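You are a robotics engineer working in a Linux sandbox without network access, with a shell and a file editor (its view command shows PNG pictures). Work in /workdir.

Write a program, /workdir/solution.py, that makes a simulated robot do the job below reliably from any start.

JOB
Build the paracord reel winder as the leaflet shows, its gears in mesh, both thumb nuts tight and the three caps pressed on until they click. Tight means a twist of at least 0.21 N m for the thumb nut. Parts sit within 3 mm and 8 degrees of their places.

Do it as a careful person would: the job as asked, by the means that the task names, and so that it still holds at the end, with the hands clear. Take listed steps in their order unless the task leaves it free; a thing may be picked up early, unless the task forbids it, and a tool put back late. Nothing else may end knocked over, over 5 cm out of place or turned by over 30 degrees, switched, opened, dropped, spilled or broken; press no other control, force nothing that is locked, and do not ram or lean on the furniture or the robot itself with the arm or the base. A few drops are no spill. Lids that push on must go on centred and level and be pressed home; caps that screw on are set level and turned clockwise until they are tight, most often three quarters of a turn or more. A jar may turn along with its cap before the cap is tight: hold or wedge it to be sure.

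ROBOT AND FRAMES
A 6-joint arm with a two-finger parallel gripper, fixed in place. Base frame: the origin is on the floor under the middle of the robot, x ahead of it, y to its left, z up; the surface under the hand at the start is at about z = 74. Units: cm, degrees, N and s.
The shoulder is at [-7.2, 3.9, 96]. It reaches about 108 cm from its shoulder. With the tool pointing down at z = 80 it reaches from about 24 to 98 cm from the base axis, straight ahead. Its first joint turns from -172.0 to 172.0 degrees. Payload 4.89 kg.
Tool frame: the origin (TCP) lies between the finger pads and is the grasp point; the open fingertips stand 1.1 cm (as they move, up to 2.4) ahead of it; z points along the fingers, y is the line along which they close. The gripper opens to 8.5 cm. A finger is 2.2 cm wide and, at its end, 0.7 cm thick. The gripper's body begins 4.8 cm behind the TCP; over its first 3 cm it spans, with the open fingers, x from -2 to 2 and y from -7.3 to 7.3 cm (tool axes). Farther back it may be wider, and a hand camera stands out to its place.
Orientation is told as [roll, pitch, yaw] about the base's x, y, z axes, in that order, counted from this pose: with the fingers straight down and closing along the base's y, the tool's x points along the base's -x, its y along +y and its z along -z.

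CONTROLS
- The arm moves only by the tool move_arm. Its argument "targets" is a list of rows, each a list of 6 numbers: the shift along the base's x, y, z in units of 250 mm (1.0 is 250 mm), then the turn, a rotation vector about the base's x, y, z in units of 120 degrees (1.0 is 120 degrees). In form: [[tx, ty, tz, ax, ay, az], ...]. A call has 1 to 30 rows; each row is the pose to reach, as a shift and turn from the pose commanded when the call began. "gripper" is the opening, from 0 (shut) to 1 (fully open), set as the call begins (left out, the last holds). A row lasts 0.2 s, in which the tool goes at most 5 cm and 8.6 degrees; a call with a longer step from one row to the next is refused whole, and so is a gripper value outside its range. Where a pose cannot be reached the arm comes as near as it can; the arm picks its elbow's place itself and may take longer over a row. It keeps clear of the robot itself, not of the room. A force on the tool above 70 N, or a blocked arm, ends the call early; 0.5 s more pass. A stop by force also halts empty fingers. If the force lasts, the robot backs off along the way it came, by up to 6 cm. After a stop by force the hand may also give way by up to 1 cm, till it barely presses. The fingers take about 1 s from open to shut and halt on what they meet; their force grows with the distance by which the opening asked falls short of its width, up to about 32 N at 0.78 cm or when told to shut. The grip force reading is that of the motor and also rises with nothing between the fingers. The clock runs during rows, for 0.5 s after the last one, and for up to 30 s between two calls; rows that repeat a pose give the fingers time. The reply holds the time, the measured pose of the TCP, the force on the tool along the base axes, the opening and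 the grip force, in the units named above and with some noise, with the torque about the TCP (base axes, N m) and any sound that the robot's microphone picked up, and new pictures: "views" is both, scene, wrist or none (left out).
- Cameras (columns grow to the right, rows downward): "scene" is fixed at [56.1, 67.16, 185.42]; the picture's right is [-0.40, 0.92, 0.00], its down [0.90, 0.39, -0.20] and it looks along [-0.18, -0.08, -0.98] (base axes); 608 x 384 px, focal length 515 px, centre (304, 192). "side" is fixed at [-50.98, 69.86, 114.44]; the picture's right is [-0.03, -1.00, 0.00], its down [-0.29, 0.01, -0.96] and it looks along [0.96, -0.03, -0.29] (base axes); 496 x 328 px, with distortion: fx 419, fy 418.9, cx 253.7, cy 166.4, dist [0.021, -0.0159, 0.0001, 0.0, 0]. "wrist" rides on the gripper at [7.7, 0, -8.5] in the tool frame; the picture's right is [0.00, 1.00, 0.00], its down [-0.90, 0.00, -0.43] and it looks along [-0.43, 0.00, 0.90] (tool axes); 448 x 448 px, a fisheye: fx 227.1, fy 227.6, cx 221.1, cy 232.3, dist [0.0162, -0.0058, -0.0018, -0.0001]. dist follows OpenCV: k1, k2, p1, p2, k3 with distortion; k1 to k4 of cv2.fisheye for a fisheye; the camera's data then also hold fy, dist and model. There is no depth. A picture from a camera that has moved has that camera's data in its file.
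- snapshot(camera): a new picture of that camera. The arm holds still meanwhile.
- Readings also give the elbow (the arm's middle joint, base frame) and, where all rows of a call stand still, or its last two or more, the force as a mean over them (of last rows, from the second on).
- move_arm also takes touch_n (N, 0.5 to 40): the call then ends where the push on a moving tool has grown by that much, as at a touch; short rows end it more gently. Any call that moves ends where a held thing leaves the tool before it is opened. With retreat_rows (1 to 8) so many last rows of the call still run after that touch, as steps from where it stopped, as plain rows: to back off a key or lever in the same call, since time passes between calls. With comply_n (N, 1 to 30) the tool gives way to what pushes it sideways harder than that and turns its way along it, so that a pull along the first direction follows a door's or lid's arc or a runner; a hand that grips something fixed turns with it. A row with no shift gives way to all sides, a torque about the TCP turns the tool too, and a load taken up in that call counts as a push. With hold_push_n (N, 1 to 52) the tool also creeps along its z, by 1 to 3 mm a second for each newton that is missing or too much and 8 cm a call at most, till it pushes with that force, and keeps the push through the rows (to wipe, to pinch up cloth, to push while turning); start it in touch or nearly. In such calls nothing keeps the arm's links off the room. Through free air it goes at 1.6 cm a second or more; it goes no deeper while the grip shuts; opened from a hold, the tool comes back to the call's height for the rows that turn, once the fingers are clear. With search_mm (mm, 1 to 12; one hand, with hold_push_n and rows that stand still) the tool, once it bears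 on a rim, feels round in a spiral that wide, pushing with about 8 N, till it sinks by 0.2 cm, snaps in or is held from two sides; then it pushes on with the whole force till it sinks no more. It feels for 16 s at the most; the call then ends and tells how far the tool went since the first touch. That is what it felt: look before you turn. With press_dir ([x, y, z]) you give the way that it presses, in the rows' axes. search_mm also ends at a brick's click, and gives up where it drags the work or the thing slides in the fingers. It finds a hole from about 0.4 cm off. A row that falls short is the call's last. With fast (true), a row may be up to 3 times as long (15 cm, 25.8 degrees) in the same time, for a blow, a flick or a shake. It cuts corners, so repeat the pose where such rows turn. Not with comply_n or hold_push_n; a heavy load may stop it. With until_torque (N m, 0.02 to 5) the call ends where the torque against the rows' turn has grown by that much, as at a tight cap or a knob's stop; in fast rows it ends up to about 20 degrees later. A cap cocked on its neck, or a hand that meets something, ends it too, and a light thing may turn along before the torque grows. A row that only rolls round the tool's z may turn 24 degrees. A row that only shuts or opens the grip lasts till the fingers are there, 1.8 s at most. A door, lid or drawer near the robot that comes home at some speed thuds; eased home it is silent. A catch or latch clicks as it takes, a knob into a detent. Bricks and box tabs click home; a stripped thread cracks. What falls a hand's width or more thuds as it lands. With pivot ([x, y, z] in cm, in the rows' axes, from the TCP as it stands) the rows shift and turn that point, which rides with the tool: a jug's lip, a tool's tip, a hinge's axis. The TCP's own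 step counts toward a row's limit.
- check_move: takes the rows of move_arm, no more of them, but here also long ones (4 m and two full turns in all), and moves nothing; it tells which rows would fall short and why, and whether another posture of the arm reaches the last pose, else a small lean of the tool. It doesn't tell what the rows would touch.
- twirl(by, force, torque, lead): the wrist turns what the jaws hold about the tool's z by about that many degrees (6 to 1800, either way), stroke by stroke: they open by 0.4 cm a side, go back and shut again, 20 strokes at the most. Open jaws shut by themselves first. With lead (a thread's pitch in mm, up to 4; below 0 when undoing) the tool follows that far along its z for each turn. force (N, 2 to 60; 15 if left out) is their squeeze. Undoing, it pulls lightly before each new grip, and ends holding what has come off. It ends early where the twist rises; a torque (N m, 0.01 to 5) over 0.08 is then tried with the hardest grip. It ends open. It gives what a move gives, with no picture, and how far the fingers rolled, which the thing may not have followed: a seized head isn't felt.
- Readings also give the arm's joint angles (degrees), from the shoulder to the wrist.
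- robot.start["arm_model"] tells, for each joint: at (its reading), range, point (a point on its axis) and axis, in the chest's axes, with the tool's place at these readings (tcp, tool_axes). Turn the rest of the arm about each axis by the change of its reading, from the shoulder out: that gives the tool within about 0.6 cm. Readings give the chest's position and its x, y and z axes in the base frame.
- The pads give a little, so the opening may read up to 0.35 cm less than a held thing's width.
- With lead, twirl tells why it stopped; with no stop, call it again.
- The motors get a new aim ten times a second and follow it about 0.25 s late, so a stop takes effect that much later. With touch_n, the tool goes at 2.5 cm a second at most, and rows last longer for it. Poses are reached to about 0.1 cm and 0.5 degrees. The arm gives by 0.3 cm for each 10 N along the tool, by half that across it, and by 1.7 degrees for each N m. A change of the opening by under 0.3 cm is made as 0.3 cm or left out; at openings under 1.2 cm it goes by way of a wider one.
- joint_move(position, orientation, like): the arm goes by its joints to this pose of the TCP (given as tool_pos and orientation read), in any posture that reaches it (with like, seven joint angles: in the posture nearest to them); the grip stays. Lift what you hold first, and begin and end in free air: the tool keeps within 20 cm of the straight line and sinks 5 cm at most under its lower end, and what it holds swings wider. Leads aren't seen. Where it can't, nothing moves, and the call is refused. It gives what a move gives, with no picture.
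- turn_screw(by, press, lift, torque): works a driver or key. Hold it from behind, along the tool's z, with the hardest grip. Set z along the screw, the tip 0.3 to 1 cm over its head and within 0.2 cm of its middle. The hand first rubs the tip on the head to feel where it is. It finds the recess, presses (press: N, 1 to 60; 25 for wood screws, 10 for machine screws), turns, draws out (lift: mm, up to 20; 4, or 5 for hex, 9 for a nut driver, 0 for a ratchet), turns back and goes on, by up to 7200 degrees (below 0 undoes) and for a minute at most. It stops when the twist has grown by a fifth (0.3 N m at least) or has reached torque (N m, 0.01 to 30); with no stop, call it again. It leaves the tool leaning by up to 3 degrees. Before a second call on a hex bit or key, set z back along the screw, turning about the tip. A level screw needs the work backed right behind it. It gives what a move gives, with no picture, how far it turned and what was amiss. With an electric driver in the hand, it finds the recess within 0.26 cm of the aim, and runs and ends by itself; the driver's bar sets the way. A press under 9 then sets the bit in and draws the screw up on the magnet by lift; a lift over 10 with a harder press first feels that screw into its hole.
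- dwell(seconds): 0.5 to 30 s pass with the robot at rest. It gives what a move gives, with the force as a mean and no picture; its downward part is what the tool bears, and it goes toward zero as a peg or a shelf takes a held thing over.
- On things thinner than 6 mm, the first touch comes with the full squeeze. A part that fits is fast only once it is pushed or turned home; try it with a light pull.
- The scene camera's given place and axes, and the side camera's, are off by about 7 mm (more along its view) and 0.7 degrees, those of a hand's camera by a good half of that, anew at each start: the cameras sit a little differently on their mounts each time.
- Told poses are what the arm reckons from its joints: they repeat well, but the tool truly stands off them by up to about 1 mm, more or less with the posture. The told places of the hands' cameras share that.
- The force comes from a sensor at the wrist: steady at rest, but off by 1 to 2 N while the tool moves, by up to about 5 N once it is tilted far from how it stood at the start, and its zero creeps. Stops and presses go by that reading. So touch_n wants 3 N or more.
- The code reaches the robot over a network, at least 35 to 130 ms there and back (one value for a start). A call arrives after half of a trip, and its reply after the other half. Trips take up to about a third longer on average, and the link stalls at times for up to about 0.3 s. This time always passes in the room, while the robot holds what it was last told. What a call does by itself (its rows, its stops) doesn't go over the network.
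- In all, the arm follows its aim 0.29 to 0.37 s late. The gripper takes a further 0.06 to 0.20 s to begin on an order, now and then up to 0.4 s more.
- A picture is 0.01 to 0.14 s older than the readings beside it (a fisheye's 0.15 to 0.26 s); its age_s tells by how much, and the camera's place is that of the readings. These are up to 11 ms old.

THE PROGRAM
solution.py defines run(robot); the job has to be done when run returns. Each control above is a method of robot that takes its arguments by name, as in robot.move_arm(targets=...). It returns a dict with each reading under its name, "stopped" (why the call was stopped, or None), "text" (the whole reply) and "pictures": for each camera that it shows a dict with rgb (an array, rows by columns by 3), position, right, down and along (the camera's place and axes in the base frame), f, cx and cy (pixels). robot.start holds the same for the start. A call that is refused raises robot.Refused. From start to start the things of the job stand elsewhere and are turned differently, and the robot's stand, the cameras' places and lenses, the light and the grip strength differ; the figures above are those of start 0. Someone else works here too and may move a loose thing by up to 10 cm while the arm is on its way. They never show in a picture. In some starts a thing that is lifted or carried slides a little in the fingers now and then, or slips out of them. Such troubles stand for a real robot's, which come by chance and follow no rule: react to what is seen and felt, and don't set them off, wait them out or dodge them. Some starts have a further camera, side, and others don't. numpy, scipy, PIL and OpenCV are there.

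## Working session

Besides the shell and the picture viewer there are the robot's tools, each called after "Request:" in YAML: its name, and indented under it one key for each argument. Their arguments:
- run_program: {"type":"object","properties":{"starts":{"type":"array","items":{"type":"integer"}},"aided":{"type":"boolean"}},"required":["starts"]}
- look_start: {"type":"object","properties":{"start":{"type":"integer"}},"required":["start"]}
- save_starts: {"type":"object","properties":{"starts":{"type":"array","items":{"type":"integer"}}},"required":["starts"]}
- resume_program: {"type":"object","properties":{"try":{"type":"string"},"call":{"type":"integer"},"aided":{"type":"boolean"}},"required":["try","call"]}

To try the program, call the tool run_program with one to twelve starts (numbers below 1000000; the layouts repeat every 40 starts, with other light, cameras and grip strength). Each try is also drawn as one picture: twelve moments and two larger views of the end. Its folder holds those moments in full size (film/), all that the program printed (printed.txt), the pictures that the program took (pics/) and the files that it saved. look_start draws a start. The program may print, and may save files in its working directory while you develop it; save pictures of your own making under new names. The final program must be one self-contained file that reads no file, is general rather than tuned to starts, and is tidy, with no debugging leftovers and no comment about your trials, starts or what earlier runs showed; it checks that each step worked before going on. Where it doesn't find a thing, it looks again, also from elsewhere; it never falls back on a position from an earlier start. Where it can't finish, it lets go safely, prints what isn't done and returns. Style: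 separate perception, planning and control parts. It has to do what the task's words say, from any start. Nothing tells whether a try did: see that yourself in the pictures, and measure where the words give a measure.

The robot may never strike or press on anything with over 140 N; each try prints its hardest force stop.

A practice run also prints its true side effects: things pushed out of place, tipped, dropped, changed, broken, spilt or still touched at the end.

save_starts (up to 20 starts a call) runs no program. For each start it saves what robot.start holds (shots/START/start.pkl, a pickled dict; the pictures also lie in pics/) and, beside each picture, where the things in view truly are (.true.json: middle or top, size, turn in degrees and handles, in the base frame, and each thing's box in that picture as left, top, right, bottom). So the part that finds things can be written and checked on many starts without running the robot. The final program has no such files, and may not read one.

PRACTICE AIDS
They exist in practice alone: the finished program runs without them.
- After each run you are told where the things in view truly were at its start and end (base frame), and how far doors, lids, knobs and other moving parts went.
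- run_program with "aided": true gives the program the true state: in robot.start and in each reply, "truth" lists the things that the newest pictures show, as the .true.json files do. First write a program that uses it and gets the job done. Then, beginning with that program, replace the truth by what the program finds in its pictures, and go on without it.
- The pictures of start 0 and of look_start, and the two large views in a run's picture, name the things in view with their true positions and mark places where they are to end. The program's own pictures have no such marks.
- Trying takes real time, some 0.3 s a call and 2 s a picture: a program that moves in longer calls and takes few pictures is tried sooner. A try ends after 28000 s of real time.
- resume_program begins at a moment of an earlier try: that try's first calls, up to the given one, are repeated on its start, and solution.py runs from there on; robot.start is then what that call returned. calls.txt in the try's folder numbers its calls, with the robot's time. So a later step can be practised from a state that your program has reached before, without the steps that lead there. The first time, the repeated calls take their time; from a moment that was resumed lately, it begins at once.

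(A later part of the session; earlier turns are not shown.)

View /workdir/tmp/o.png

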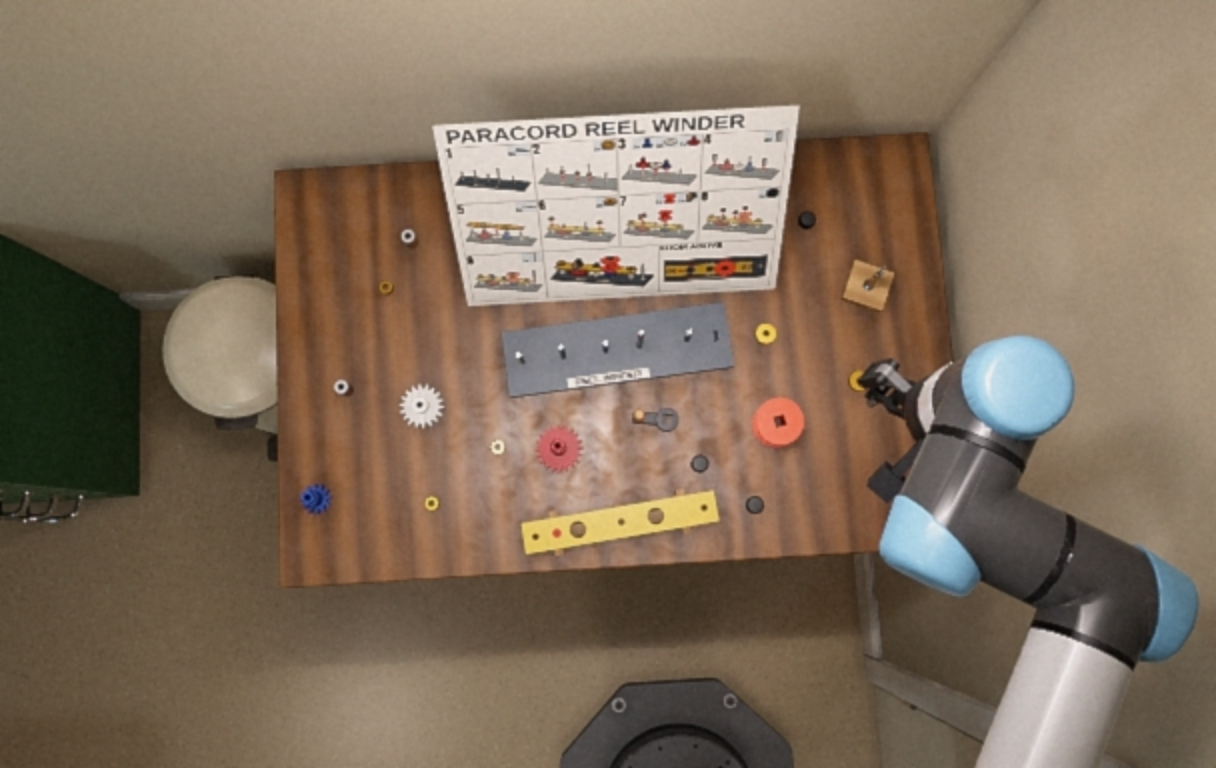

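```bash
cd /workdir && wc -l src/*.py && cat build.sh
```

```text
   16 src/00_head.py
   86 src/10_geometry.py
   53 src/15_gripper.py
  288 src/20_camera.py
  206 src/25_kit.py
  136 src/30_site.py
  307 src/35_parts.py
  187 src/50_planning.py
  202 src/55_grasps.py
  117 src/60_control.py
  278 src/70_job.py
 1876 total
#!/bin/bash
# build.sh [extra files]: concatenates the sources (and a dev file) into solution.py
cd /workdir; python3 - "$@" <<'PY'
import sys,glob
fs=sorted(glob.glob('src/*.py'))+sys.argv[1:]
open('solution.py','w').write('\n\n\n'.join(open(f).read().strip('\n') for f in fs)+'\n')
PY
python3 -c "import ast;ast.parse(open('/workdir/solution.py').read())"
```

```bash
cd /workdir && cat src/60_control.py src/70_job.py
```

```text
# ----------------------------------------------------------------------------------------------
# Control: moving the arm
# ----------------------------------------------------------------------------------------------

STROKE = 90


class Trouble(Exception):
    """Something did not go as planned."""


def steps_between(start, goal, stride, swing=8.0):
    """Poses from start (left out) to goal, at most `stride` cm and `swing` degrees apart."""
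    shift, turn = goal[:3, 3] - start[:3, 3], rotation_vector(goal[:3, :3] @ start[:3, :3].T)
    count = max(1, math.ceil(np.linalg.norm(shift) / stride), math.ceil(np.linalg.norm(turn) / swing))
    return [turned(shifted(start, shift * share), turn * share) for share in np.arange(1, count + 1) / count]


class Arm:
    """The robot's arm, moved by poses of the tool, with its latest readings."""

    def __init__(self, robot):
        self.robot = robot
        self.mount = np.zeros(6)
        self.heard = ""
        self.free_push = 0.0
        self._read(robot.start)
        self.aim = self.tool

    def _read(self, reply):
        self.reply = reply
        self.tool = pose(reply["tool_pos"], Rotation.from_euler("xyz", reply["orientation"], degrees=True).as_matrix() @ TOOL_DOWN)
        self.opening = min(max(reply["grip_width"], 0.0), FULL_OPENING)
        self.push = reply.get("mean force", reply["force"])[2] - self.free_push
        self.twist = reply["wrist_torque"][2]
        self.stopped = reply["stopped"]
        self.heard += f" {reply.get('heard', '')}"

    def _call(self, poses, **options):
        """One call through these poses.  Rows count from the aim, which the readings keep in check."""
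        rows = [np.r_[(tool[:3, 3] - self.aim[:3, 3]) / 25.0, rotation_vector(tool[:3, :3] @ self.aim[:3, :3].T) / 120.0].tolist()
                for tool in poses]
        self._read(self.robot.move_arm(targets=rows, **options))
        shift = self.tool[:3, 3] - poses[-1][:3, 3]
        turn = rotation_vector(self.tool[:3, :3] @ poses[-1][:3, :3].T)
        yielded = self.stopped or "hold_push_n" in options or "comply_n" in options
        if yielded or np.linalg.norm(shift[:2]) > 0.3 or np.linalg.norm(turn) > 1.5:
            self.aim = shifted(self.tool, -0.03 * max(0.0, self.push - 2.0) * UP)
        elif abs(self.push) < 2.5:
            self.aim = turned(shifted(poses[-1], 0.3 * shift), 0.3 * turn)
        else:
            self.aim = poses[-1]

    def follow(self, route, stride=4.5, settle=1, views="none", **options):
        """Goes through these poses; tells whether it got to the end without a stop."""
        poses = [self.aim]
        for tool in route:
            if not np.allclose(tool, poses[-1], atol=0.01):
                poses += steps_between(poses[-1], tool, stride)
        poses = poses[1:] + poses[-1:] * max(settle, len(poses) == 1)
        while poses:
            count = 1
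            while count < min(len(poses), 30) and np.trace(poses[count][:3, :3] @ self.aim[:3, :3].T) > -0.9:
                count += 1
            batch, poses = poses[:count], poses[count:]
            self._call(batch, views="none" if poses else views, **options)
            if self.stopped:
                return False
        return True

    def tare(self):
        """Takes the present force reading as that of a hand in free air."""
        self.free_push += self.push
        self.push = 0.0

    def rise(self, height, stride=1.0, **options):
        return self.follow([shifted(self.aim, height * UP)], stride, **options)

    def sink(self, depth, force, stride=0.2, **options):
        """Goes slowly down; tells whether it got there without a push of this force."""
        return self.follow([shifted(self.aim, -depth * UP)], stride, 2, touch_n=force, **options)

    def bear_down(self, force, poses, **options):
        """Pushes straight down with this force through these poses."""
        self._call(poses, hold_push_n=max(1.0, force + self.free_push), press_dir=[0, 0, -1], views="none", **options)

    def give_way(self):
        """Pushes down and lets a chamfer lead the held part in."""
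        self.bear_down(8.0, [self.aim] * 8, comply_n=1.5)

    def feel_round(self):
        """Feels in a spiral for the hole."""
        self.bear_down(8.0, [self.aim] * 10, search_mm=3.0)

    def wiggle(self, about, angle):
        """Turns to and fro about the upright through a point, with a light push."""
        shares = np.sin(np.linspace(0.0, 2 * math.pi, 29))
        self.bear_down(5.0, [turned(self.aim, (0, 0, angle * share), about) for share in shares])

    def stroke(self, end, opening, torque, swing=22.5):
        """Turns back open, then clockwise to the end pose with the fingers shut; tells whether the twist rose to `torque`."""
        start = turned(end, (0, 0, STROKE))
        self._call([self.aim] + steps_between(self.aim, start, 1.0, 22.5) + [start], gripper=opening / FULL_OPENING, views="none")
        self._call([self.aim] + steps_between(start, end, 1.0, swing), gripper=0.0, until_torque=torque, views="none")
        return "torque" in (self.stopped or "")

    def grip(self, opening, views="none"):
        self._call([self.aim] * 2, gripper=min(1.0, opening / FULL_OPENING), views=views)

    def view(self):
        """The hand camera's picture from the latest call, or a new one."""
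        if "wrist" not in self.reply["pictures"]:
            self._call([self.aim], views="wrist")
        return View(self.reply["pictures"]["wrist"], self.tool, self.opening, self.mount)

    def scene_view(self):
        return View(self.robot.snapshot(camera="scene")["pictures"]["scene"])
# ----------------------------------------------------------------------------------------------
# The job
# ----------------------------------------------------------------------------------------------

SURVEY_SPOTS = ((33, -16), (33, 10), (11, -3), (11, -18), (-11, -18), (-11, -3), (-33, 10), (-33, -16))
BASE_LOOKS = ((-7, 0, 20), (0, 45, 0), (7, 90, 25), (7, 180, 20), (0, 135, 0), (-7, 90, -5))    # x, yaw, lean
CARRY_HEIGHT, SEARCH_HEIGHT = 5.5, 10.5
TIGHT, THREAD_PITCH, NUT_START = 0.21, 0.125, 6.36


class Builder:
    """Takes the leaflet's steps one by one."""

    def __init__(self, robot):
        self.arm = Arm(robot)
        self.scene = None
        self.part = None     # the part in the hand
        self.held = None     # its pose in the tool frame

    # Getting about

    def go(self, goal, opening=None, views="none", lowest=CARRY_HEIGHT):
        """Moves the hand over everything to this pose."""
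        arm, options, load = self.arm, {}, None
        if self.part:
            load = carry(self.held, np.vstack([self.part.kind.shape.edges[::3, :3], *self.part.kind.shape.solids()]))
        route = plan_route(relief_of(self.scene), arm.aim, goal, max(arm.opening, opening or 0.0), load, lowest)
        if route is None:
            raise Trouble("no way for the arm")
        if opening is not None:
            arm.follow(route[:2])
            route, options = route[2:], {"gripper": min(1.0, opening / FULL_OPENING)}
        if not arm.follow(route, settle=2, views=views, **options):
            raise Trouble(f"the arm was stopped: {arm.stopped}")
        arm.tare()

    def look_at(self, target, distance, lowest=14.0, **wishes):
        """A view of this point from above, or none if the arm cannot get there."""
        screens = self.scene.screens()[:1] if self.scene.leaflet is not None else ()
        look = plan_look(relief_of(self.scene), self.arm.aim, target, distance, lowest, screens, **wishes)
        if look is None:
            return []
        self.go(look, None if self.part else FULL_OPENING, "wrist", SEARCH_HEIGHT)
        return [self.arm.view()]

    # Finding things

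    def survey(self):
        view = View(self.arm.reply["pictures"]["scene"])
        scene = self.scene = Scene(find_table([view], view.on_level(view.centre, TABLE_HEIGHT)))
        views = [view for x in (-12, 12) for view in self.look_at(carry(scene.table.frame, (x, 0, 0)), 48, 35, lean=20)]
        scene.leaflet = refine_leaflet(find_leaflet(views, scene.table), views)
        views += self.look_over_table()
        views += self.locate_base(views)
        for view in views:
            view.remount(self.arm.mount)
        scene.table = refine_table(scene.table, views)
        scene.leaflet = refine_leaflet(scene.leaflet, views)
        find_parts([step.kind for step in STEPS], views[2:], scene, scene.table.frame[:3, 3], np.linalg.norm(scene.table.half))

    def look_over_table(self):
        return [view for x, y in SURVEY_SPOTS for view in self.look_at(carry(self.scene.table.frame, (x, y, 0)), 27)]

    def locate_base(self, views):
        scene = self.scene
        scene.base = find_base(views, scene)
        along = yaw_of(scene.table.frame) + wrap(yaw_of(scene.base) - yaw_of(scene.table.frame), 180)
        views = [view for x, yaw, lean in BASE_LOOKS
                 for view in self.look_at(carry(scene.base, (x, 0, BASE_TOP)), 22, 15, yaw=along + yaw, lean=lean)]
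        self.arm.mount, scene.base, support = calibrate(views, scene.base)
        return views

    def search(self, kind, near, views=()):
        """Looks for one more part of this kind, round this point first."""
        scene, views, known = self.scene, list(views), len(self.scene.loose)
        for aside in (None, (0, 0, 0), (6, -4, 0), (-6, -4, 0)):
            if aside:
                views += self.look_at(near + scene.table.frame[:3, :3] @ aside, 26)
            find_parts([kind], views, scene, near, 15.0 + kind.radius)
            if len(scene.loose) > known:
                return
        find_parts([kind], self.look_over_table(), scene, scene.table.frame[:3, 3], np.linalg.norm(scene.table.half))
        if len(scene.loose) == known:
            raise Trouble(f"a {kind.name} is not to be found")

    def review(self, view):
        """Finds again whatever has been moved; tells whether all that the view shows was in its place."""
        moved = [part for part in self.scene.loose if has_moved(part, view, self.scene)]
        for part in moved:
            self.scene.loose.remove(part)
            self.search(part.kind, part.position, [view])
        return not moved

    # Taking a part

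    def choose(self, step):
        """The part for this step, the way to move it, and whether that way leads to its seat."""
        parts = [part for part in self.scene.loose if part.kind is step.kind]
        if not parts:
            self.search(step.kind, self.scene.base[:3, 3])
            return self.choose(step)
        for direct in (True, False):
            plans = [(plan_fitting(self.scene, part, step) if direct else plan_staging(self.scene, part), part) for part in parts]
            plans = [(plan, part) for plan, part in plans if plan]
            if plans:
                return *min(plans, key=lambda option: option[0].cost), direct
        raise Trouble(f"the hand cannot get at the {step.kind.name}")

    def aim_at(self, part, plan):
        """Looks at the part from over its grasp; tells whether the plan still holds."""
        self.go(shifted(plan.grasp, HEADROOM * UP), plan.opening, "wrist")
        view = self.arm.view()
        if not self.review(view):
            return False
        frame, score = fit_part(part.kind, part.frame, [view], self.scene, self.scene.screens(part), 0.3)
        if frame is None:
            return True
        plan.grasp, before, part.frame = frame @ inverse(part.frame) @ plan.grasp, part.position, frame
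        return gap(before, part.position) < 0.4

    def take(self, part, plan):
        arm = self.arm
        arm.follow([shifted(plan.grasp, (HEADROOM - 1.0) * UP)])
        if not arm.follow([plan.grasp], 0.5, 2, touch_n=10):
            arm.rise(HEADROOM)
            raise Trouble(f"the fingers met something beside the {part.kind.name}")
        arm.grip(0.0, "wrist")
        if not -0.45 < arm.opening - part.kind.width < 0.3:
            arm.grip(plan.opening)
            arm.rise(HEADROOM)
            raise Trouble(f"the fingers did not close on the {part.kind.name}")
        self.scene.loose.remove(part)
        self.part, (self.held, _) = part, fit_held(part.kind, inverse(arm.tool) @ part.frame, arm.view())
        if part.kind is PLATE:
            self.scene.rests.append((on_sticks(Shape()), part.frame))
        arm.rise(2.0, 0.7)

    # Setting it in its place

    def foot(self):
        """Where the held part's foot is."""
        return (self.arm.tool @ self.held)[:3, 3]

    def let_go(self, opening, views="none"):
        if self.arm.push > 3.0:
            self.arm.rise(0.03 * self.arm.push)
        self.arm.grip(opening)
        self.part = None
        self.arm.rise(HEADROOM, 1.5, settle=2, views=views)

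    def hover(self, step, goal):
        """Brings the part over its seat; returns its goal there as the hand camera sees it."""
        scene, on_base = self.scene, inverse(self.scene.base) @ goal
        over = shifted(goal, (step.entry + 1.5 - on_base[2, 3]) * UP)
        for tool in plan_sightings(scene, over @ inverse(self.held), self.arm.opening, step.kind is PLATE):
            self.go(tool, views="wrist")
            view = self.arm.view()
            self.held, _ = fit_held(step.kind, self.held, view)
            screens = scene.screens()
            base = refit_base(view, scene, screens[:1] + screens[2:] + [(step.kind.shape, view.tool @ self.held)])
            if base is not None:
                scene.base = shifted(base, (scene.table.z - base[2, 3]) * UP)
                self.go(shifted(base @ on_base, (step.entry + 1.5 - on_base[2, 3]) * UP) @ inverse(self.held))
                return base @ on_base
        raise Trouble("the base is not where it was")

    def lower(self, step, goal):
        """Lowers the part from over its seat until it is there; tells whether it got there."""
        arm, kind = self.arm, step.kind
        height = (inverse(self.scene.base) @ goal)[2, 3]
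        end = goal[2, 3] + {NUT: NUT_START - step.z, CAP: 0.3}.get(kind, 0.0)
        arm.follow([shifted(goal, (step.entry + 0.3 - height) * UP) @ inverse(self.held)], 0.6, 2)
        for remedy in ("give way", "feel round", "give way", "feel round", None):
            arm.sink(self.foot()[2] - end + 0.15, 10.0)
            left = self.foot()[2] - end
            if left < 0.2:
                return True
            if remedy and kind.period and self.foot()[2] < self.scene.table.z + step.entry - 0.6:
                arm.wiggle(self.foot(), 1.5 if kind is PLATE else 12.0)
            elif remedy == "give way":
                arm.give_way()
            elif remedy:
                arm.feel_round()
        return False

    def press(self, point, force):
        """Presses on a point with the shut fingertips; returns how far above it they stopped."""
        tool = plan_press(self.scene, point)
        if tool is None:
            raise Trouble("no room to press")
        self.go(shifted(tool, 1.6 * UP), 0.0)
        self.arm.sink(1.6 + 0.03 * force + 0.3, force, 0.15)
        proud = self.arm.tool[2, 3] - tool[2, 3]
        self.arm.rise(2.0)
        return proud

    def seat_plate(self):
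        for _ in range(2):
            if max(self.press(carry(self.scene.base, (x, 0, 5.6)), 15.0) for x in (-10.3, 6.4)) < 0.2:
                return
        raise Trouble("the bridge plate does not lie flat")

    def screw_down(self, step):
        arm, grip = self.arm, plan_twirl(self.scene, step)
        if grip is None:
            raise Trouble("no room to turn the thumb nut")
        seat, opening = self.scene.base @ step.seat, NUT.width + 0.9
        self.go(shifted(seat @ grip, 2.0 * UP), opening)
        arm.sink(2.0, 10.0, 0.4)
        tight = any(arm.stroke(seat @ grip, opening, TIGHT + 0.02) for _ in range(32))
        arm.stroke(seat @ grip, opening, 0.33, 4.0)
        arm.grip(opening)
        arm.rise(3.0)
        if self.press(carry(seat, NUT.height * UP), 8.0) > 0.2:
            raise Trouble("the thumb nut does not go down")
        if not tight:
            raise Trouble("the thumb nut does not get tight")

    def fit(self, step):
        arm, scene = self.arm, self.scene
        while True:
            plan, part, direct = self.choose(step)
            if not self.aim_at(part, plan):
                continue
            self.take(part, plan)
            if direct:
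                break
            self.go(shifted(plan.goal, 1.0 * UP) @ inverse(self.held))
            arm.sink(1.2, 6.0)
            part.frame = shifted(arm.tool @ self.held, (scene.table.z - self.foot()[2]) * UP)
            scene.loose.append(part)
            self.let_go(plan.release)
        arm.heard = ""
        if not self.lower(step, self.hover(step, plan.goal)):
            raise Trouble(f"the {step.kind.name} does not go into its place")
        if step.kind is CAP and "snap" not in arm.heard:
            arm.sink(0.8, 16.0, 0.1)
        self.let_go(plan.release, "wrist")
        scene.built[step] = step.seat
        self.confirm(step)
        if step.kind is PLATE:
            self.seat_plate()
        if step.kind is NUT:
            self.screw_down(step)
        if step.kind is CAP and "snap" not in arm.heard:
            self.press(carry(scene.base @ step.seat, CAP.height * UP), 32.0)

    def confirm(self, step):
        view, frame = self.arm.view(), self.scene.base @ step.seat
        screens = self.scene.screens(step)
        values, support = align(step.kind.shape, [view], lambda values, _: slide(frame, values),
                                (0.2, 0.2, 3.0 if step.kind.period else 1e-3), screens=screens)
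        return values, support, edge_scores(step.kind.shape, slide(frame, values), [view], screens)[0]

    def recover(self):
        arm = self.arm
        if self.part:
            near = self.foot()
            arm.grip(0.0, "wrist")
            arm.view()
            if arm.opening > self.part.kind.width - 0.5:
                raise Trouble("stuck with a part")
            part, self.part = self.part, None
            self.search(part.kind, near * (1, 1, 0) + self.scene.table.z * UP)


def run(robot):
    builder = Builder(robot)
    builder.survey()
    for step in STEPS:
        for attempt in range(4):
            try:
                builder.fit(step)
                break
            except Trouble as trouble:
                if step in builder.scene.built or attempt == 3 or "not to be found" in str(trouble):
                    raise
                builder.recover()
```

```bash
cd /workdir && cat src/00_head.py src/10_geometry.py src/15_gripper.py src/20_camera.py
```

```text
"""Builds the paracord reel winder as its leaflet shows.

Perception finds the table, the leaflet, the base and the loose parts by fitting their edges and
colours to the pictures.  Planning picks grasps and paths that the arm reaches without touching
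anything.  Control moves the arm and feels each part home.  The job ties them together.
"""

import copy
import functools
import itertools
import math
from dataclasses import dataclass

import cv2
import numpy as np
from scipy.spatial.transform import Rotation
# ----------------------------------------------------------------------------------------------
# Geometry helpers.  Lengths are in cm, angles in degrees, poses are 4x4 matrices.
# ----------------------------------------------------------------------------------------------

UP = np.array([0.0, 0.0, 1.0])
TOOL_DOWN = np.diag([-1.0, 1.0, -1.0])


def rotation(vector):
    return Rotation.from_rotvec(vector, degrees=True).as_matrix()


def rotation_vector(matrix):
    return Rotation.from_matrix(matrix).as_rotvec(degrees=True)


def pose(position=(0, 0, 0), axes=None):
    result = np.eye(4)
    result[:3, 3] = position
    if axes is not None:
        result[:3, :3] = axes
    return result


def upright(x, y, z, yaw=0.0):
    return pose((x, y, z), rotation((0, 0, yaw)))


def tool_axes(yaw, lean=0.0):
    """Fingers down, pointing `lean` degrees towards the heading `yaw`; the camera is behind."""
    return rotation((0, 0, yaw)) @ rotation((0, -lean, 0)) @ TOOL_DOWN


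def inverse(frame):
    return pose(-frame[:3, 3] @ frame[:3, :3], frame[:3, :3].T)


def carry(frame, points):
    return np.asarray(points, float) @ frame[:3, :3].T + frame[:3, 3]


def shifted(frame, shift):
    return pose(frame[:3, 3] + shift, frame[:3, :3])


def turned(frame, vector, about=None):
    about = frame[:3, 3] if about is None else np.asarray(about, float)
    turn = rotation(vector)
    return pose(about + turn @ (frame[:3, 3] - about), turn @ frame[:3, :3])


def slide(frame, values, about=None):
    """The frame moved over the table by (x, y, yaw)."""
    return shifted(turned(frame, (0.0, 0.0, values[2]), about), (values[0], values[1], 0.0))


def yaw_of(frame):
    """Heading of a frame, read from its y axis (which a lean of the tool leaves level)."""
    return math.degrees(math.atan2(-frame[0, 1], frame[1, 1]))


def lean_of(tool):
    """The lean of a tool pose, as tool_axes counts it."""
    return math.degrees(math.atan2(tool[:3, 2] @ heading(yaw_of(tool)), -tool[2, 2]))


def tilt_of(frame):
    """How far a frame's z axis is from pointing up."""
    return math.degrees(math.acos(np.clip(frame[2, 2], -1.0, 1.0)))


def heading(yaw):
    return np.array([math.cos(math.radians(yaw)), math.sin(math.radians(yaw)), 0.0])


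def bearing(vector):
    return math.degrees(math.atan2(vector[1], vector[0]))


def wrap(angle, period=360.0):
    return (angle + period / 2) % period - period / 2


def gap(a, b):
    """Distance between two points, seen from above."""
    return math.hypot(a[0] - b[0], a[1] - b[1])
# ----------------------------------------------------------------------------------------------
# The robot
# ----------------------------------------------------------------------------------------------

FULL_OPENING = 8.5
FINGER_HALF_WIDTH = 1.1
FISHEYE_RADIUS = 236
CAMERA_IN_TOOL = np.array([7.7, 0.0, -8.5])
SHOULDER = np.array([6.0, 0.0, 96.0])
UPPER_ARM, FOREARM, WRIST_ASIDE, WRIST_LINK, TOOL_LENGTH = 42.5, 39.2, 13.4, 10.0, 24.2


def finger_reach(opening):
    """How far the fingertips stand ahead of the TCP at this opening."""
    return -3.3 + math.sqrt(5.715 ** 2 - (opening / 2 - 0.6) ** 2)


def gripper_blocks(opening):
    """What the gripper hides from its camera, as blocks (low corner, high corner) in the tool frame."""
    tip, half = finger_reach(opening), opening / 2
    blocks = [((-2.0, -4.5, -7.8), (2.0, 4.5, -4.8)), ((-3.8, -4.5, -14.0), (3.8, 4.5, -7.8))]
    for inner, outer, width, back, front in ((half, half + 0.8, FINGER_HALF_WIDTH, tip - 3.8, tip),
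                                             (half + 0.7, half + 1.5, 0.8, tip - 3.8, tip - 1.0),
                                             (half / 2 + 0.45, half / 2 + 5.1, 1.9, -9.0, tip - 3.9)):
        blocks.append(((-width, inner, back), (width, outer, front)))
        blocks.append(((-width, -outer, back), (width, -inner, front)))
    return [(np.array(low), np.array(high)) for low, high in blocks]


def box_skin(low, high, spacing):
    """Points all over the surface of a box."""
    ticks = [np.linspace(a, b, 2 + int((b - a) / spacing)) for a, b in zip(low, high)]
    block = np.stack(np.meshgrid(*ticks), -1).reshape(-1, 3)
    return block[np.any((block == low) | (block == high), 1)]


@functools.cache
def gripper_points(opening):
    """Points all over the hand, with its camera and connector, in the tool frame."""
    tip, half = finger_reach(opening), opening / 2
    swing = 0.58 - math.asin((half - 0.6) / 5.715)
    knuckle, heel = (3.06 + 3.17 * math.cos(swing), -8.35 + 3.17 * math.sin(swing)), (half + 2.55, tip - 5.1)
    finger = [box_skin((-FINGER_HALF_WIDTH, half, tip - 3.8), (FINGER_HALF_WIDTH, half + 0.75, tip), 0.4),
              box_skin((-0.8, half + 0.75, tip - 4.0), (0.8, half + 1.45, tip - 1.1), 0.5)]
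    for start, end, width in (((half + 1.0, tip - 4.2), heel, 1.1), (heel, knuckle, 1.4), (knuckle, (3.06, -8.35), 1.0),
                              ((half + 0.75, tip - 4.45), (1.32, -7.75), 1.95)):
        way = np.subtract(end, start)
        bar = box_skin((-width, -0.55, -0.55), (width, np.linalg.norm(way) + 0.55, 0.55), 0.7)
        finger.append(carry(pose((0, *start), rotation((bearing(way), 0, 0))), bar))
    finger = np.vstack(finger)
    boxes = (((-2.0, -4.0, -7.8), (2.0, 4.0, -4.8)), ((-3.8, -4.2, -14.0), (3.8, 4.2, -7.8)),
             ((3.5, -2.2, -13.0), (10.5, 2.2, -7.2)), ((-6.3, -3.0, -13.0), (-3.5, 3.0, -7.7)))
    return np.vstack([finger, finger * (1, -1, 1)] + [box_skin(low, high, 0.85) for low, high in boxes])
# ----------------------------------------------------------------------------------------------
# Perception: cameras and the fitting of edge models to pictures
# ----------------------------------------------------------------------------------------------


def sample(image, pixels):
    """Bilinear look-up of an image at an array of (column, row) places."""
    flat = np.asarray(pixels, np.float32).reshape(-1, 2)
    padded = np.zeros((-(-len(flat) // 1024) * 1024, 2), np.float32)
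    padded[:len(flat)] = flat
    values = cv2.remap(image, padded.reshape(-1, 1024, 2), None, cv2.INTER_LINEAR,
                       borderMode=cv2.BORDER_REPLICATE)
    return values.reshape(len(padded), -1)[:len(flat)].reshape(pixels.shape[:-1] + image.shape[2:])


class View:
    """One picture with its camera; for the hand camera also the tool's pose and opening.

    Colours are kept as log(red / green), log(green / blue) and log(brightness).
    """

    def __init__(self, picture, tool=None, opening=0.0, mount=np.zeros(6)):
        self.rgb = np.ascontiguousarray(picture["rgb"])
        self.tone = 100.0 * (self.rgb.astype(np.float32) / 255.0 + 0.02) ** 0.7
        red, green, blue = cv2.split(cv2.GaussianBlur(self.rgb.astype(np.float32), (0, 0), 0.8) + 4.0)
        self.colour = np.log(cv2.merge([red / green, green / blue, (red + green + blue) / 3]))
        left, _, right = np.linalg.svd([picture["right"], picture["down"], picture["along"]])
        self.told = pose(picture["position"], (left @ right).T)
        self.focal = np.array([picture["f"], picture.get("fy", picture["f"])])
        self.centre = np.array([picture["cx"], picture["cy"]])
        self.fisheye = picture.get("model") == "fisheye"
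        self.dist = np.array(picture.get("dist", np.zeros(5)), float)
        self.tool, self.opening = tool, opening
        self.slopes, self.wood = {}, None
        self.heed = np.ones(self.rgb.shape[:2], np.float32)
        self.remount(mount)

    def remount(self, mount):
        """Corrects the told place by a shift and a turn in the camera's own axes."""
        self.frame = self.told @ pose(mount[:3], rotation(mount[3:]))

    @property
    def eye(self):
        return self.frame[:3, 3]

    def _stretch(self, square):
        """The lens' radial scale at this squared angle (fisheye) or squared radius."""
        k = self.dist if self.fisheye else (*self.dist[:2], self.dist[4], 0.0)
        return 1 + square * (k[0] + square * (k[1] + square * (k[2] + square * k[3])))

    def project(self, points):
        local = (points - self.eye) @ self.frame[:3, :3]
        radius = np.maximum(np.hypot(local[..., 0], local[..., 1]), 1e-9)
        if self.fisheye:
            off_axis = np.arctan2(radius, local[..., 2])
            stretch = self._stretch(np.minimum(off_axis, 1.3) ** 2)
        else:
            off_axis = radius / np.maximum(local[..., 2], 1e-3)
            stretch = self._stretch(np.minimum(off_axis, 1.0) ** 2)
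        return local[..., :2] * (off_axis * stretch / radius)[..., None] * self.focal + self.centre

    def rays(self, pixels):
        flat = (np.asarray(pixels, float) - self.centre) / self.focal
        seen = np.maximum(np.hypot(flat[..., 0], flat[..., 1]), 1e-9)
        off_axis = seen
        for _ in range(5):
            off_axis = seen / self._stretch(off_axis ** 2)
        angle = off_axis if self.fisheye else np.arctan(off_axis)
        local = np.concatenate([flat * (np.sin(angle) / seen)[..., None], np.cos(angle)[..., None]], -1)
        return local @ self.frame[:3, :3].T

    def on_level(self, pixels, z):
        rays = self.rays(pixels)
        return self.eye + rays * ((z - self.eye[2]) / np.minimum(rays[..., 2], -1e-3))[..., None]

    def shows(self, points, screens=()):
        """Which points lie in the picture, neither behind the gripper nor behind a (shape, pose)."""
        pixels = self.project(points)
        inside = np.all((pixels > 4) & (pixels < np.array(self.rgb.shape[1::-1]) - 5), -1)
        if self.tool is not None:
            inside &= np.linalg.norm(pixels - self.centre, axis=-1) < FISHEYE_RADIUS - 4
            gripper = Shape()
            gripper.blocks = gripper_blocks(self.opening)
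            screens = [(gripper, self.tool), *screens]
        for screen, place in screens:
            back = inverse(place)
            inside[inside] = ~screen.hides(carry(back, self.eye), carry(back, points[inside]), 0.1)
        return inside

    def ignoring(self, points):
        """A copy of this view in which the edges at these points count for nothing."""
        view = copy.copy(self)
        view.slopes, view.heed = {}, self.heed.copy()
        for pixel in np.round(self.project(points)).astype(int).tolist():
            cv2.circle(view.heed, pixel, 3, 0, -1)
        return view

    def edge_strength(self, pixels, normals, blur=0.7):
        """How sharply the colour changes across the given normals, from 0 to 1."""
        if blur not in self.slopes:
            smooth = cv2.GaussianBlur(self.tone, (0, 0), blur)
            self.slopes[blur] = [self.heed[..., None] * cv2.Sobel(smooth, cv2.CV_32F, *order, scale=1 / 8)
                                 for order in ((1, 0), (0, 1))]
        by_column, by_row = (sample(slope, pixels) for slope in self.slopes[blur])
        nx, ny = normals[..., :1].astype(np.float32), normals[..., 1:].astype(np.float32)
        across = np.linalg.norm(by_column * nx + by_row * ny, axis=-1)
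        along = np.linalg.norm(by_row * nx - by_column * ny, axis=-1)
        strength = np.maximum(across - along, 0.0)
        return strength / (strength + 2.5)

    def nearest_edges(self, pixels, normals, reach):
        """Offset (px) along each normal to the best edge within reach, and how clear that edge is, from 0 to 1."""
        steps = np.arange(-reach - 1.0, reach + 1.01, 0.5)
        tangents = normals[:, ::-1] * (1, -1)
        line = pixels[:, None] + steps[:, None] * normals[:, None]
        profile = sum(sample(self.tone, line + side * tangents[:, None]) for side in (-0.7, 0, 0.7)) / 3
        slope = np.linalg.norm(profile[:, 3:] - profile[:, :-3], axis=-1) / 1.5
        places = (steps[3:] + steps[:-3]) / 2
        before, here, after = slope[:, :-2], slope[:, 1:-1], slope[:, 2:]
        peaks = (here >= before) & (here > after)
        merit = peaks * np.sqrt(here) * np.exp(-(places[1:-1] / reach) ** 2)
        pick = np.arange(len(pixels)), merit.argmax(1)
        bend = np.minimum(before[pick] - 2 * here[pick] + after[pick], -1e-6)
        offset = places[1:-1][pick[1]] + np.clip(0.25 * (before[pick] - after[pick]) / bend, -0.25, 0.25)
        return offset, np.clip((here[pick] - 0.8) / 3.0, 0.0, 1.0) * peaks[pick] * sample(self.heed, pixels)


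def behind_block(eye, points, low, high):
    """Which points are hidden from the eye by an axis-parallel block."""
    enter, leave = 0.0, 1.0
    for axis in range(3):
        way = points[..., axis] - eye[axis] + 1e-9
        first, second = (low[axis] - eye[axis]) / way, (high[axis] - eye[axis]) / way
        enter, leave = np.maximum(enter, np.minimum(first, second)), np.minimum(leave, np.maximum(first, second))
    return enter < leave


def behind_drum(eye, points, x, y, radius, bottom, top):
    """Which points are hidden from the eye by an upright cylinder."""
    way, start = points - eye, eye[:2] - (x, y)
    a = np.maximum(way[..., 0] ** 2 + way[..., 1] ** 2, 1e-12)
    b = way[..., :2] @ start
    root = b * b - a * (start @ start - radius ** 2)
    half = np.sqrt(np.maximum(root, 0.0))
    rise = np.where(np.abs(way[..., 2]) < 1e-9, 1e-9, way[..., 2])
    first, second = (bottom - eye[2]) / rise, (top - eye[2]) / rise
    enter = np.maximum(np.maximum((-b - half) / a, np.minimum(first, second)), 0.0)
    leave = np.minimum(np.minimum((-b + half) / a, np.maximum(first, second)), 1.0)
    return (root > 0) & (enter < leave)


class Shape:
    """The edges of a thing and the solids that hide them, with z = 0 at its foot."""

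    def __init__(self, spacing=0.12):
        self.spacing = spacing
        self.edges = np.zeros((0, 7))    # point, tangent, weight
        self.drums, self.blocks = [], []
        self.clear = []                  # blocks that take up room but hide nothing

    def _add(self, points, tangents, weight):
        self.edges = np.vstack([self.edges, np.column_stack([points, tangents, np.full(len(points), weight)])])
        return self

    def ring(self, radius, z, x=0.0, y=0.0, weight=1.0):
        count = max(12, int(2 * math.pi * radius / self.spacing))
        angle = np.arange(count) * 2 * math.pi / count
        cos, sin, zero = np.cos(angle), np.sin(angle), np.zeros(count)
        return self._add(np.c_[x + radius * cos, y + radius * sin, zero + z], np.c_[-sin, cos, zero], weight)

    def line(self, start, end, weight=1.0):
        way = np.subtract(end, start)
        length = np.linalg.norm(way)
        count = max(1, int(length / self.spacing))
        points = start + (np.arange(count)[:, None] + 1) / (count + 1) * way
        return self._add(points, np.tile(way / length, (count, 1)), weight)

    def frame(self, x0, x1, y0, y1, z, weight=1.0):
        corners = [(x0, y0, z), (x1, y0, z), (x1, y1, z), (x0, y1, z)]
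        for index in range(4):
            self.line(corners[index - 1], corners[index], weight)
        return self

    def drum(self, radius, bottom, top, x=0.0, y=0.0, weight=1.0):
        """A solid upright cylinder; its two sides count as edges with this weight."""
        self.drums.append((x, y, radius, bottom, top, weight))
        return self

    def block(self, x0, x1, y0, y1, bottom, top):
        self.blocks.append((np.array([x0, y0, bottom]), np.array([x1, y1, top])))
        return self

    def posts(self, x, y, bottom, top, weight=1.0):
        """The four upright edges of a block round the z axis."""
        for corner in itertools.product((-x, x), (-y, y)):
            self.line((*corner, bottom), (*corner, top), weight)
        return self

    def solids(self):
        """The corners of each solid."""
        circle = np.array([heading(angle) for angle in range(0, 360, 20)])
        drums = [np.vstack([circle * radius + (x, y, z) for z in (bottom, top)])
                 for x, y, radius, bottom, top, _ in self.drums]
        return drums + [np.array(list(itertools.product(*zip(low, high)))) for low, high in self.blocks + self.clear]

    def hides(self, eye, points, grow):
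        hidden = np.zeros(points.shape[:-1], bool)
        for x, y, radius, bottom, top, _ in self.drums:
            hidden |= behind_drum(eye, points, x, y, radius + grow, bottom - grow, top + grow)
        for low, high in self.blocks:
            hidden |= behind_block(eye, points, low - grow, high + grow)
        return hidden

    def contains(self, points, grow):
        inside = [(np.hypot(*(points[:, :2] - (x, y)).T) < radius + grow) & (points[:, 2] > bottom - grow) & (points[:, 2] < top + grow)
                  for x, y, radius, bottom, top, _ in self.drums]
        inside += [np.all((points > low - grow) & (points < high + grow), 1) for low, high in self.blocks + self.clear]
        return np.any(inside, 0)

    def lies_over(self, frame, points, grow):
        """Which points lie in or under the thing in this pose."""
        back = inverse(frame)
        sky, points = 1e5 * back[:3, 2], carry(back, points)
        under = [behind_block(sky, points, low - grow, high + grow) for low, high in self.clear]
        return np.any([self.hides(sky, points, grow), *under], 0)

    def visible(self, eye):
        """The edges seen from this point of the thing's own frame."""
        sides = Shape(self.spacing)
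        for x, y, radius, bottom, top, weight in self.drums:
            distance = gap(eye, (x, y))
            if weight and distance > radius + 0.25 * max(eye[2] - top, bottom - eye[2], 0.0):
                for sign in (-1, 1):
                    angle = bearing(eye[:2] - (x, y)) + sign * math.degrees(math.acos(radius / distance))
                    foot = np.array([x, y, bottom]) + radius * heading(angle)
                    sides.line(foot, foot + (top - bottom) * UP, weight)
        edges = np.vstack([self.edges, sides.edges])
        return edges[~self.hides(eye, edges[:, :3], -0.02)]


def edges_in_view(shape, frame, view, screens=()):
    """The shape's edges that this view shows; screens are (shape, pose) pairs that may hide them."""
    edges = shape.visible(carry(inverse(frame), view.eye))
    return edges[view.shows(carry(frame, edges[:, :3]), screens)]


def outline(edges, frame, view):
    """Pixels and unit normals of these edges in the view."""
    pixels = view.project(carry(frame, edges[:, :3]))
    along = view.project(carry(frame, edges[:, :3] + 0.01 * edges[:, 3:6])) - pixels
    along /= np.maximum(np.linalg.norm(along, axis=1, keepdims=True), 1e-9)
    return pixels, along[:, ::-1] * (1, -1)


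def align(shape, views, place, spread, reaches=(3, 2, 1.5, 1.5), screens=()):
    """Draws a shape onto the edges in the views.

    place(values, view) gives the shape's pose (and may move the view's camera); the values start
    at zero and are expected within `spread`.  Returns them with the share of edges that were found.
    """
    spread = np.asarray(spread, float)
    values, support = np.zeros(len(spread)), 0.0
    for reach in reaches:
        rows, misses, weights, total = [], [], [], 0.0
        for view in views:
            frame = place(values, view)
            edges = edges_in_view(shape, frame, view, screens)
            if len(edges) < 6:
                continue
            pixels, normals = outline(edges, frame, view)
            offset, clearness = view.nearest_edges(pixels, normals, reach)
            moved = [view.project(carry(place(values + step, view), edges[:, :3]))
                     for step in 1e-3 * np.eye(len(values))]
            rows.append(np.einsum("kij,ij->ik", np.array(moved) - pixels, normals) * 1e3)
            misses.append(offset)
            weights.append(edges[:, 6] * clearness)
            total += edges[:, 6].sum()
        if not rows:
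            return values, 0.0
        rows, misses, weights = np.vstack(rows), np.concatenate(misses), np.concatenate(weights)
        step = np.zeros(len(values))
        for scale in (1.0, 0.6, 0.35, 0.3):
            trust = weights / (1 + ((misses - rows @ step) / (scale * reach)) ** 2)
            step = np.linalg.solve(rows.T @ (rows * trust[:, None]) + np.diag(1 / spread ** 2),
                                   rows.T @ (misses * trust) - values / spread ** 2)
        values = values + step
        support = float(weights[np.abs(misses - rows @ step) < 0.8].sum() / total)
    return values, support
```

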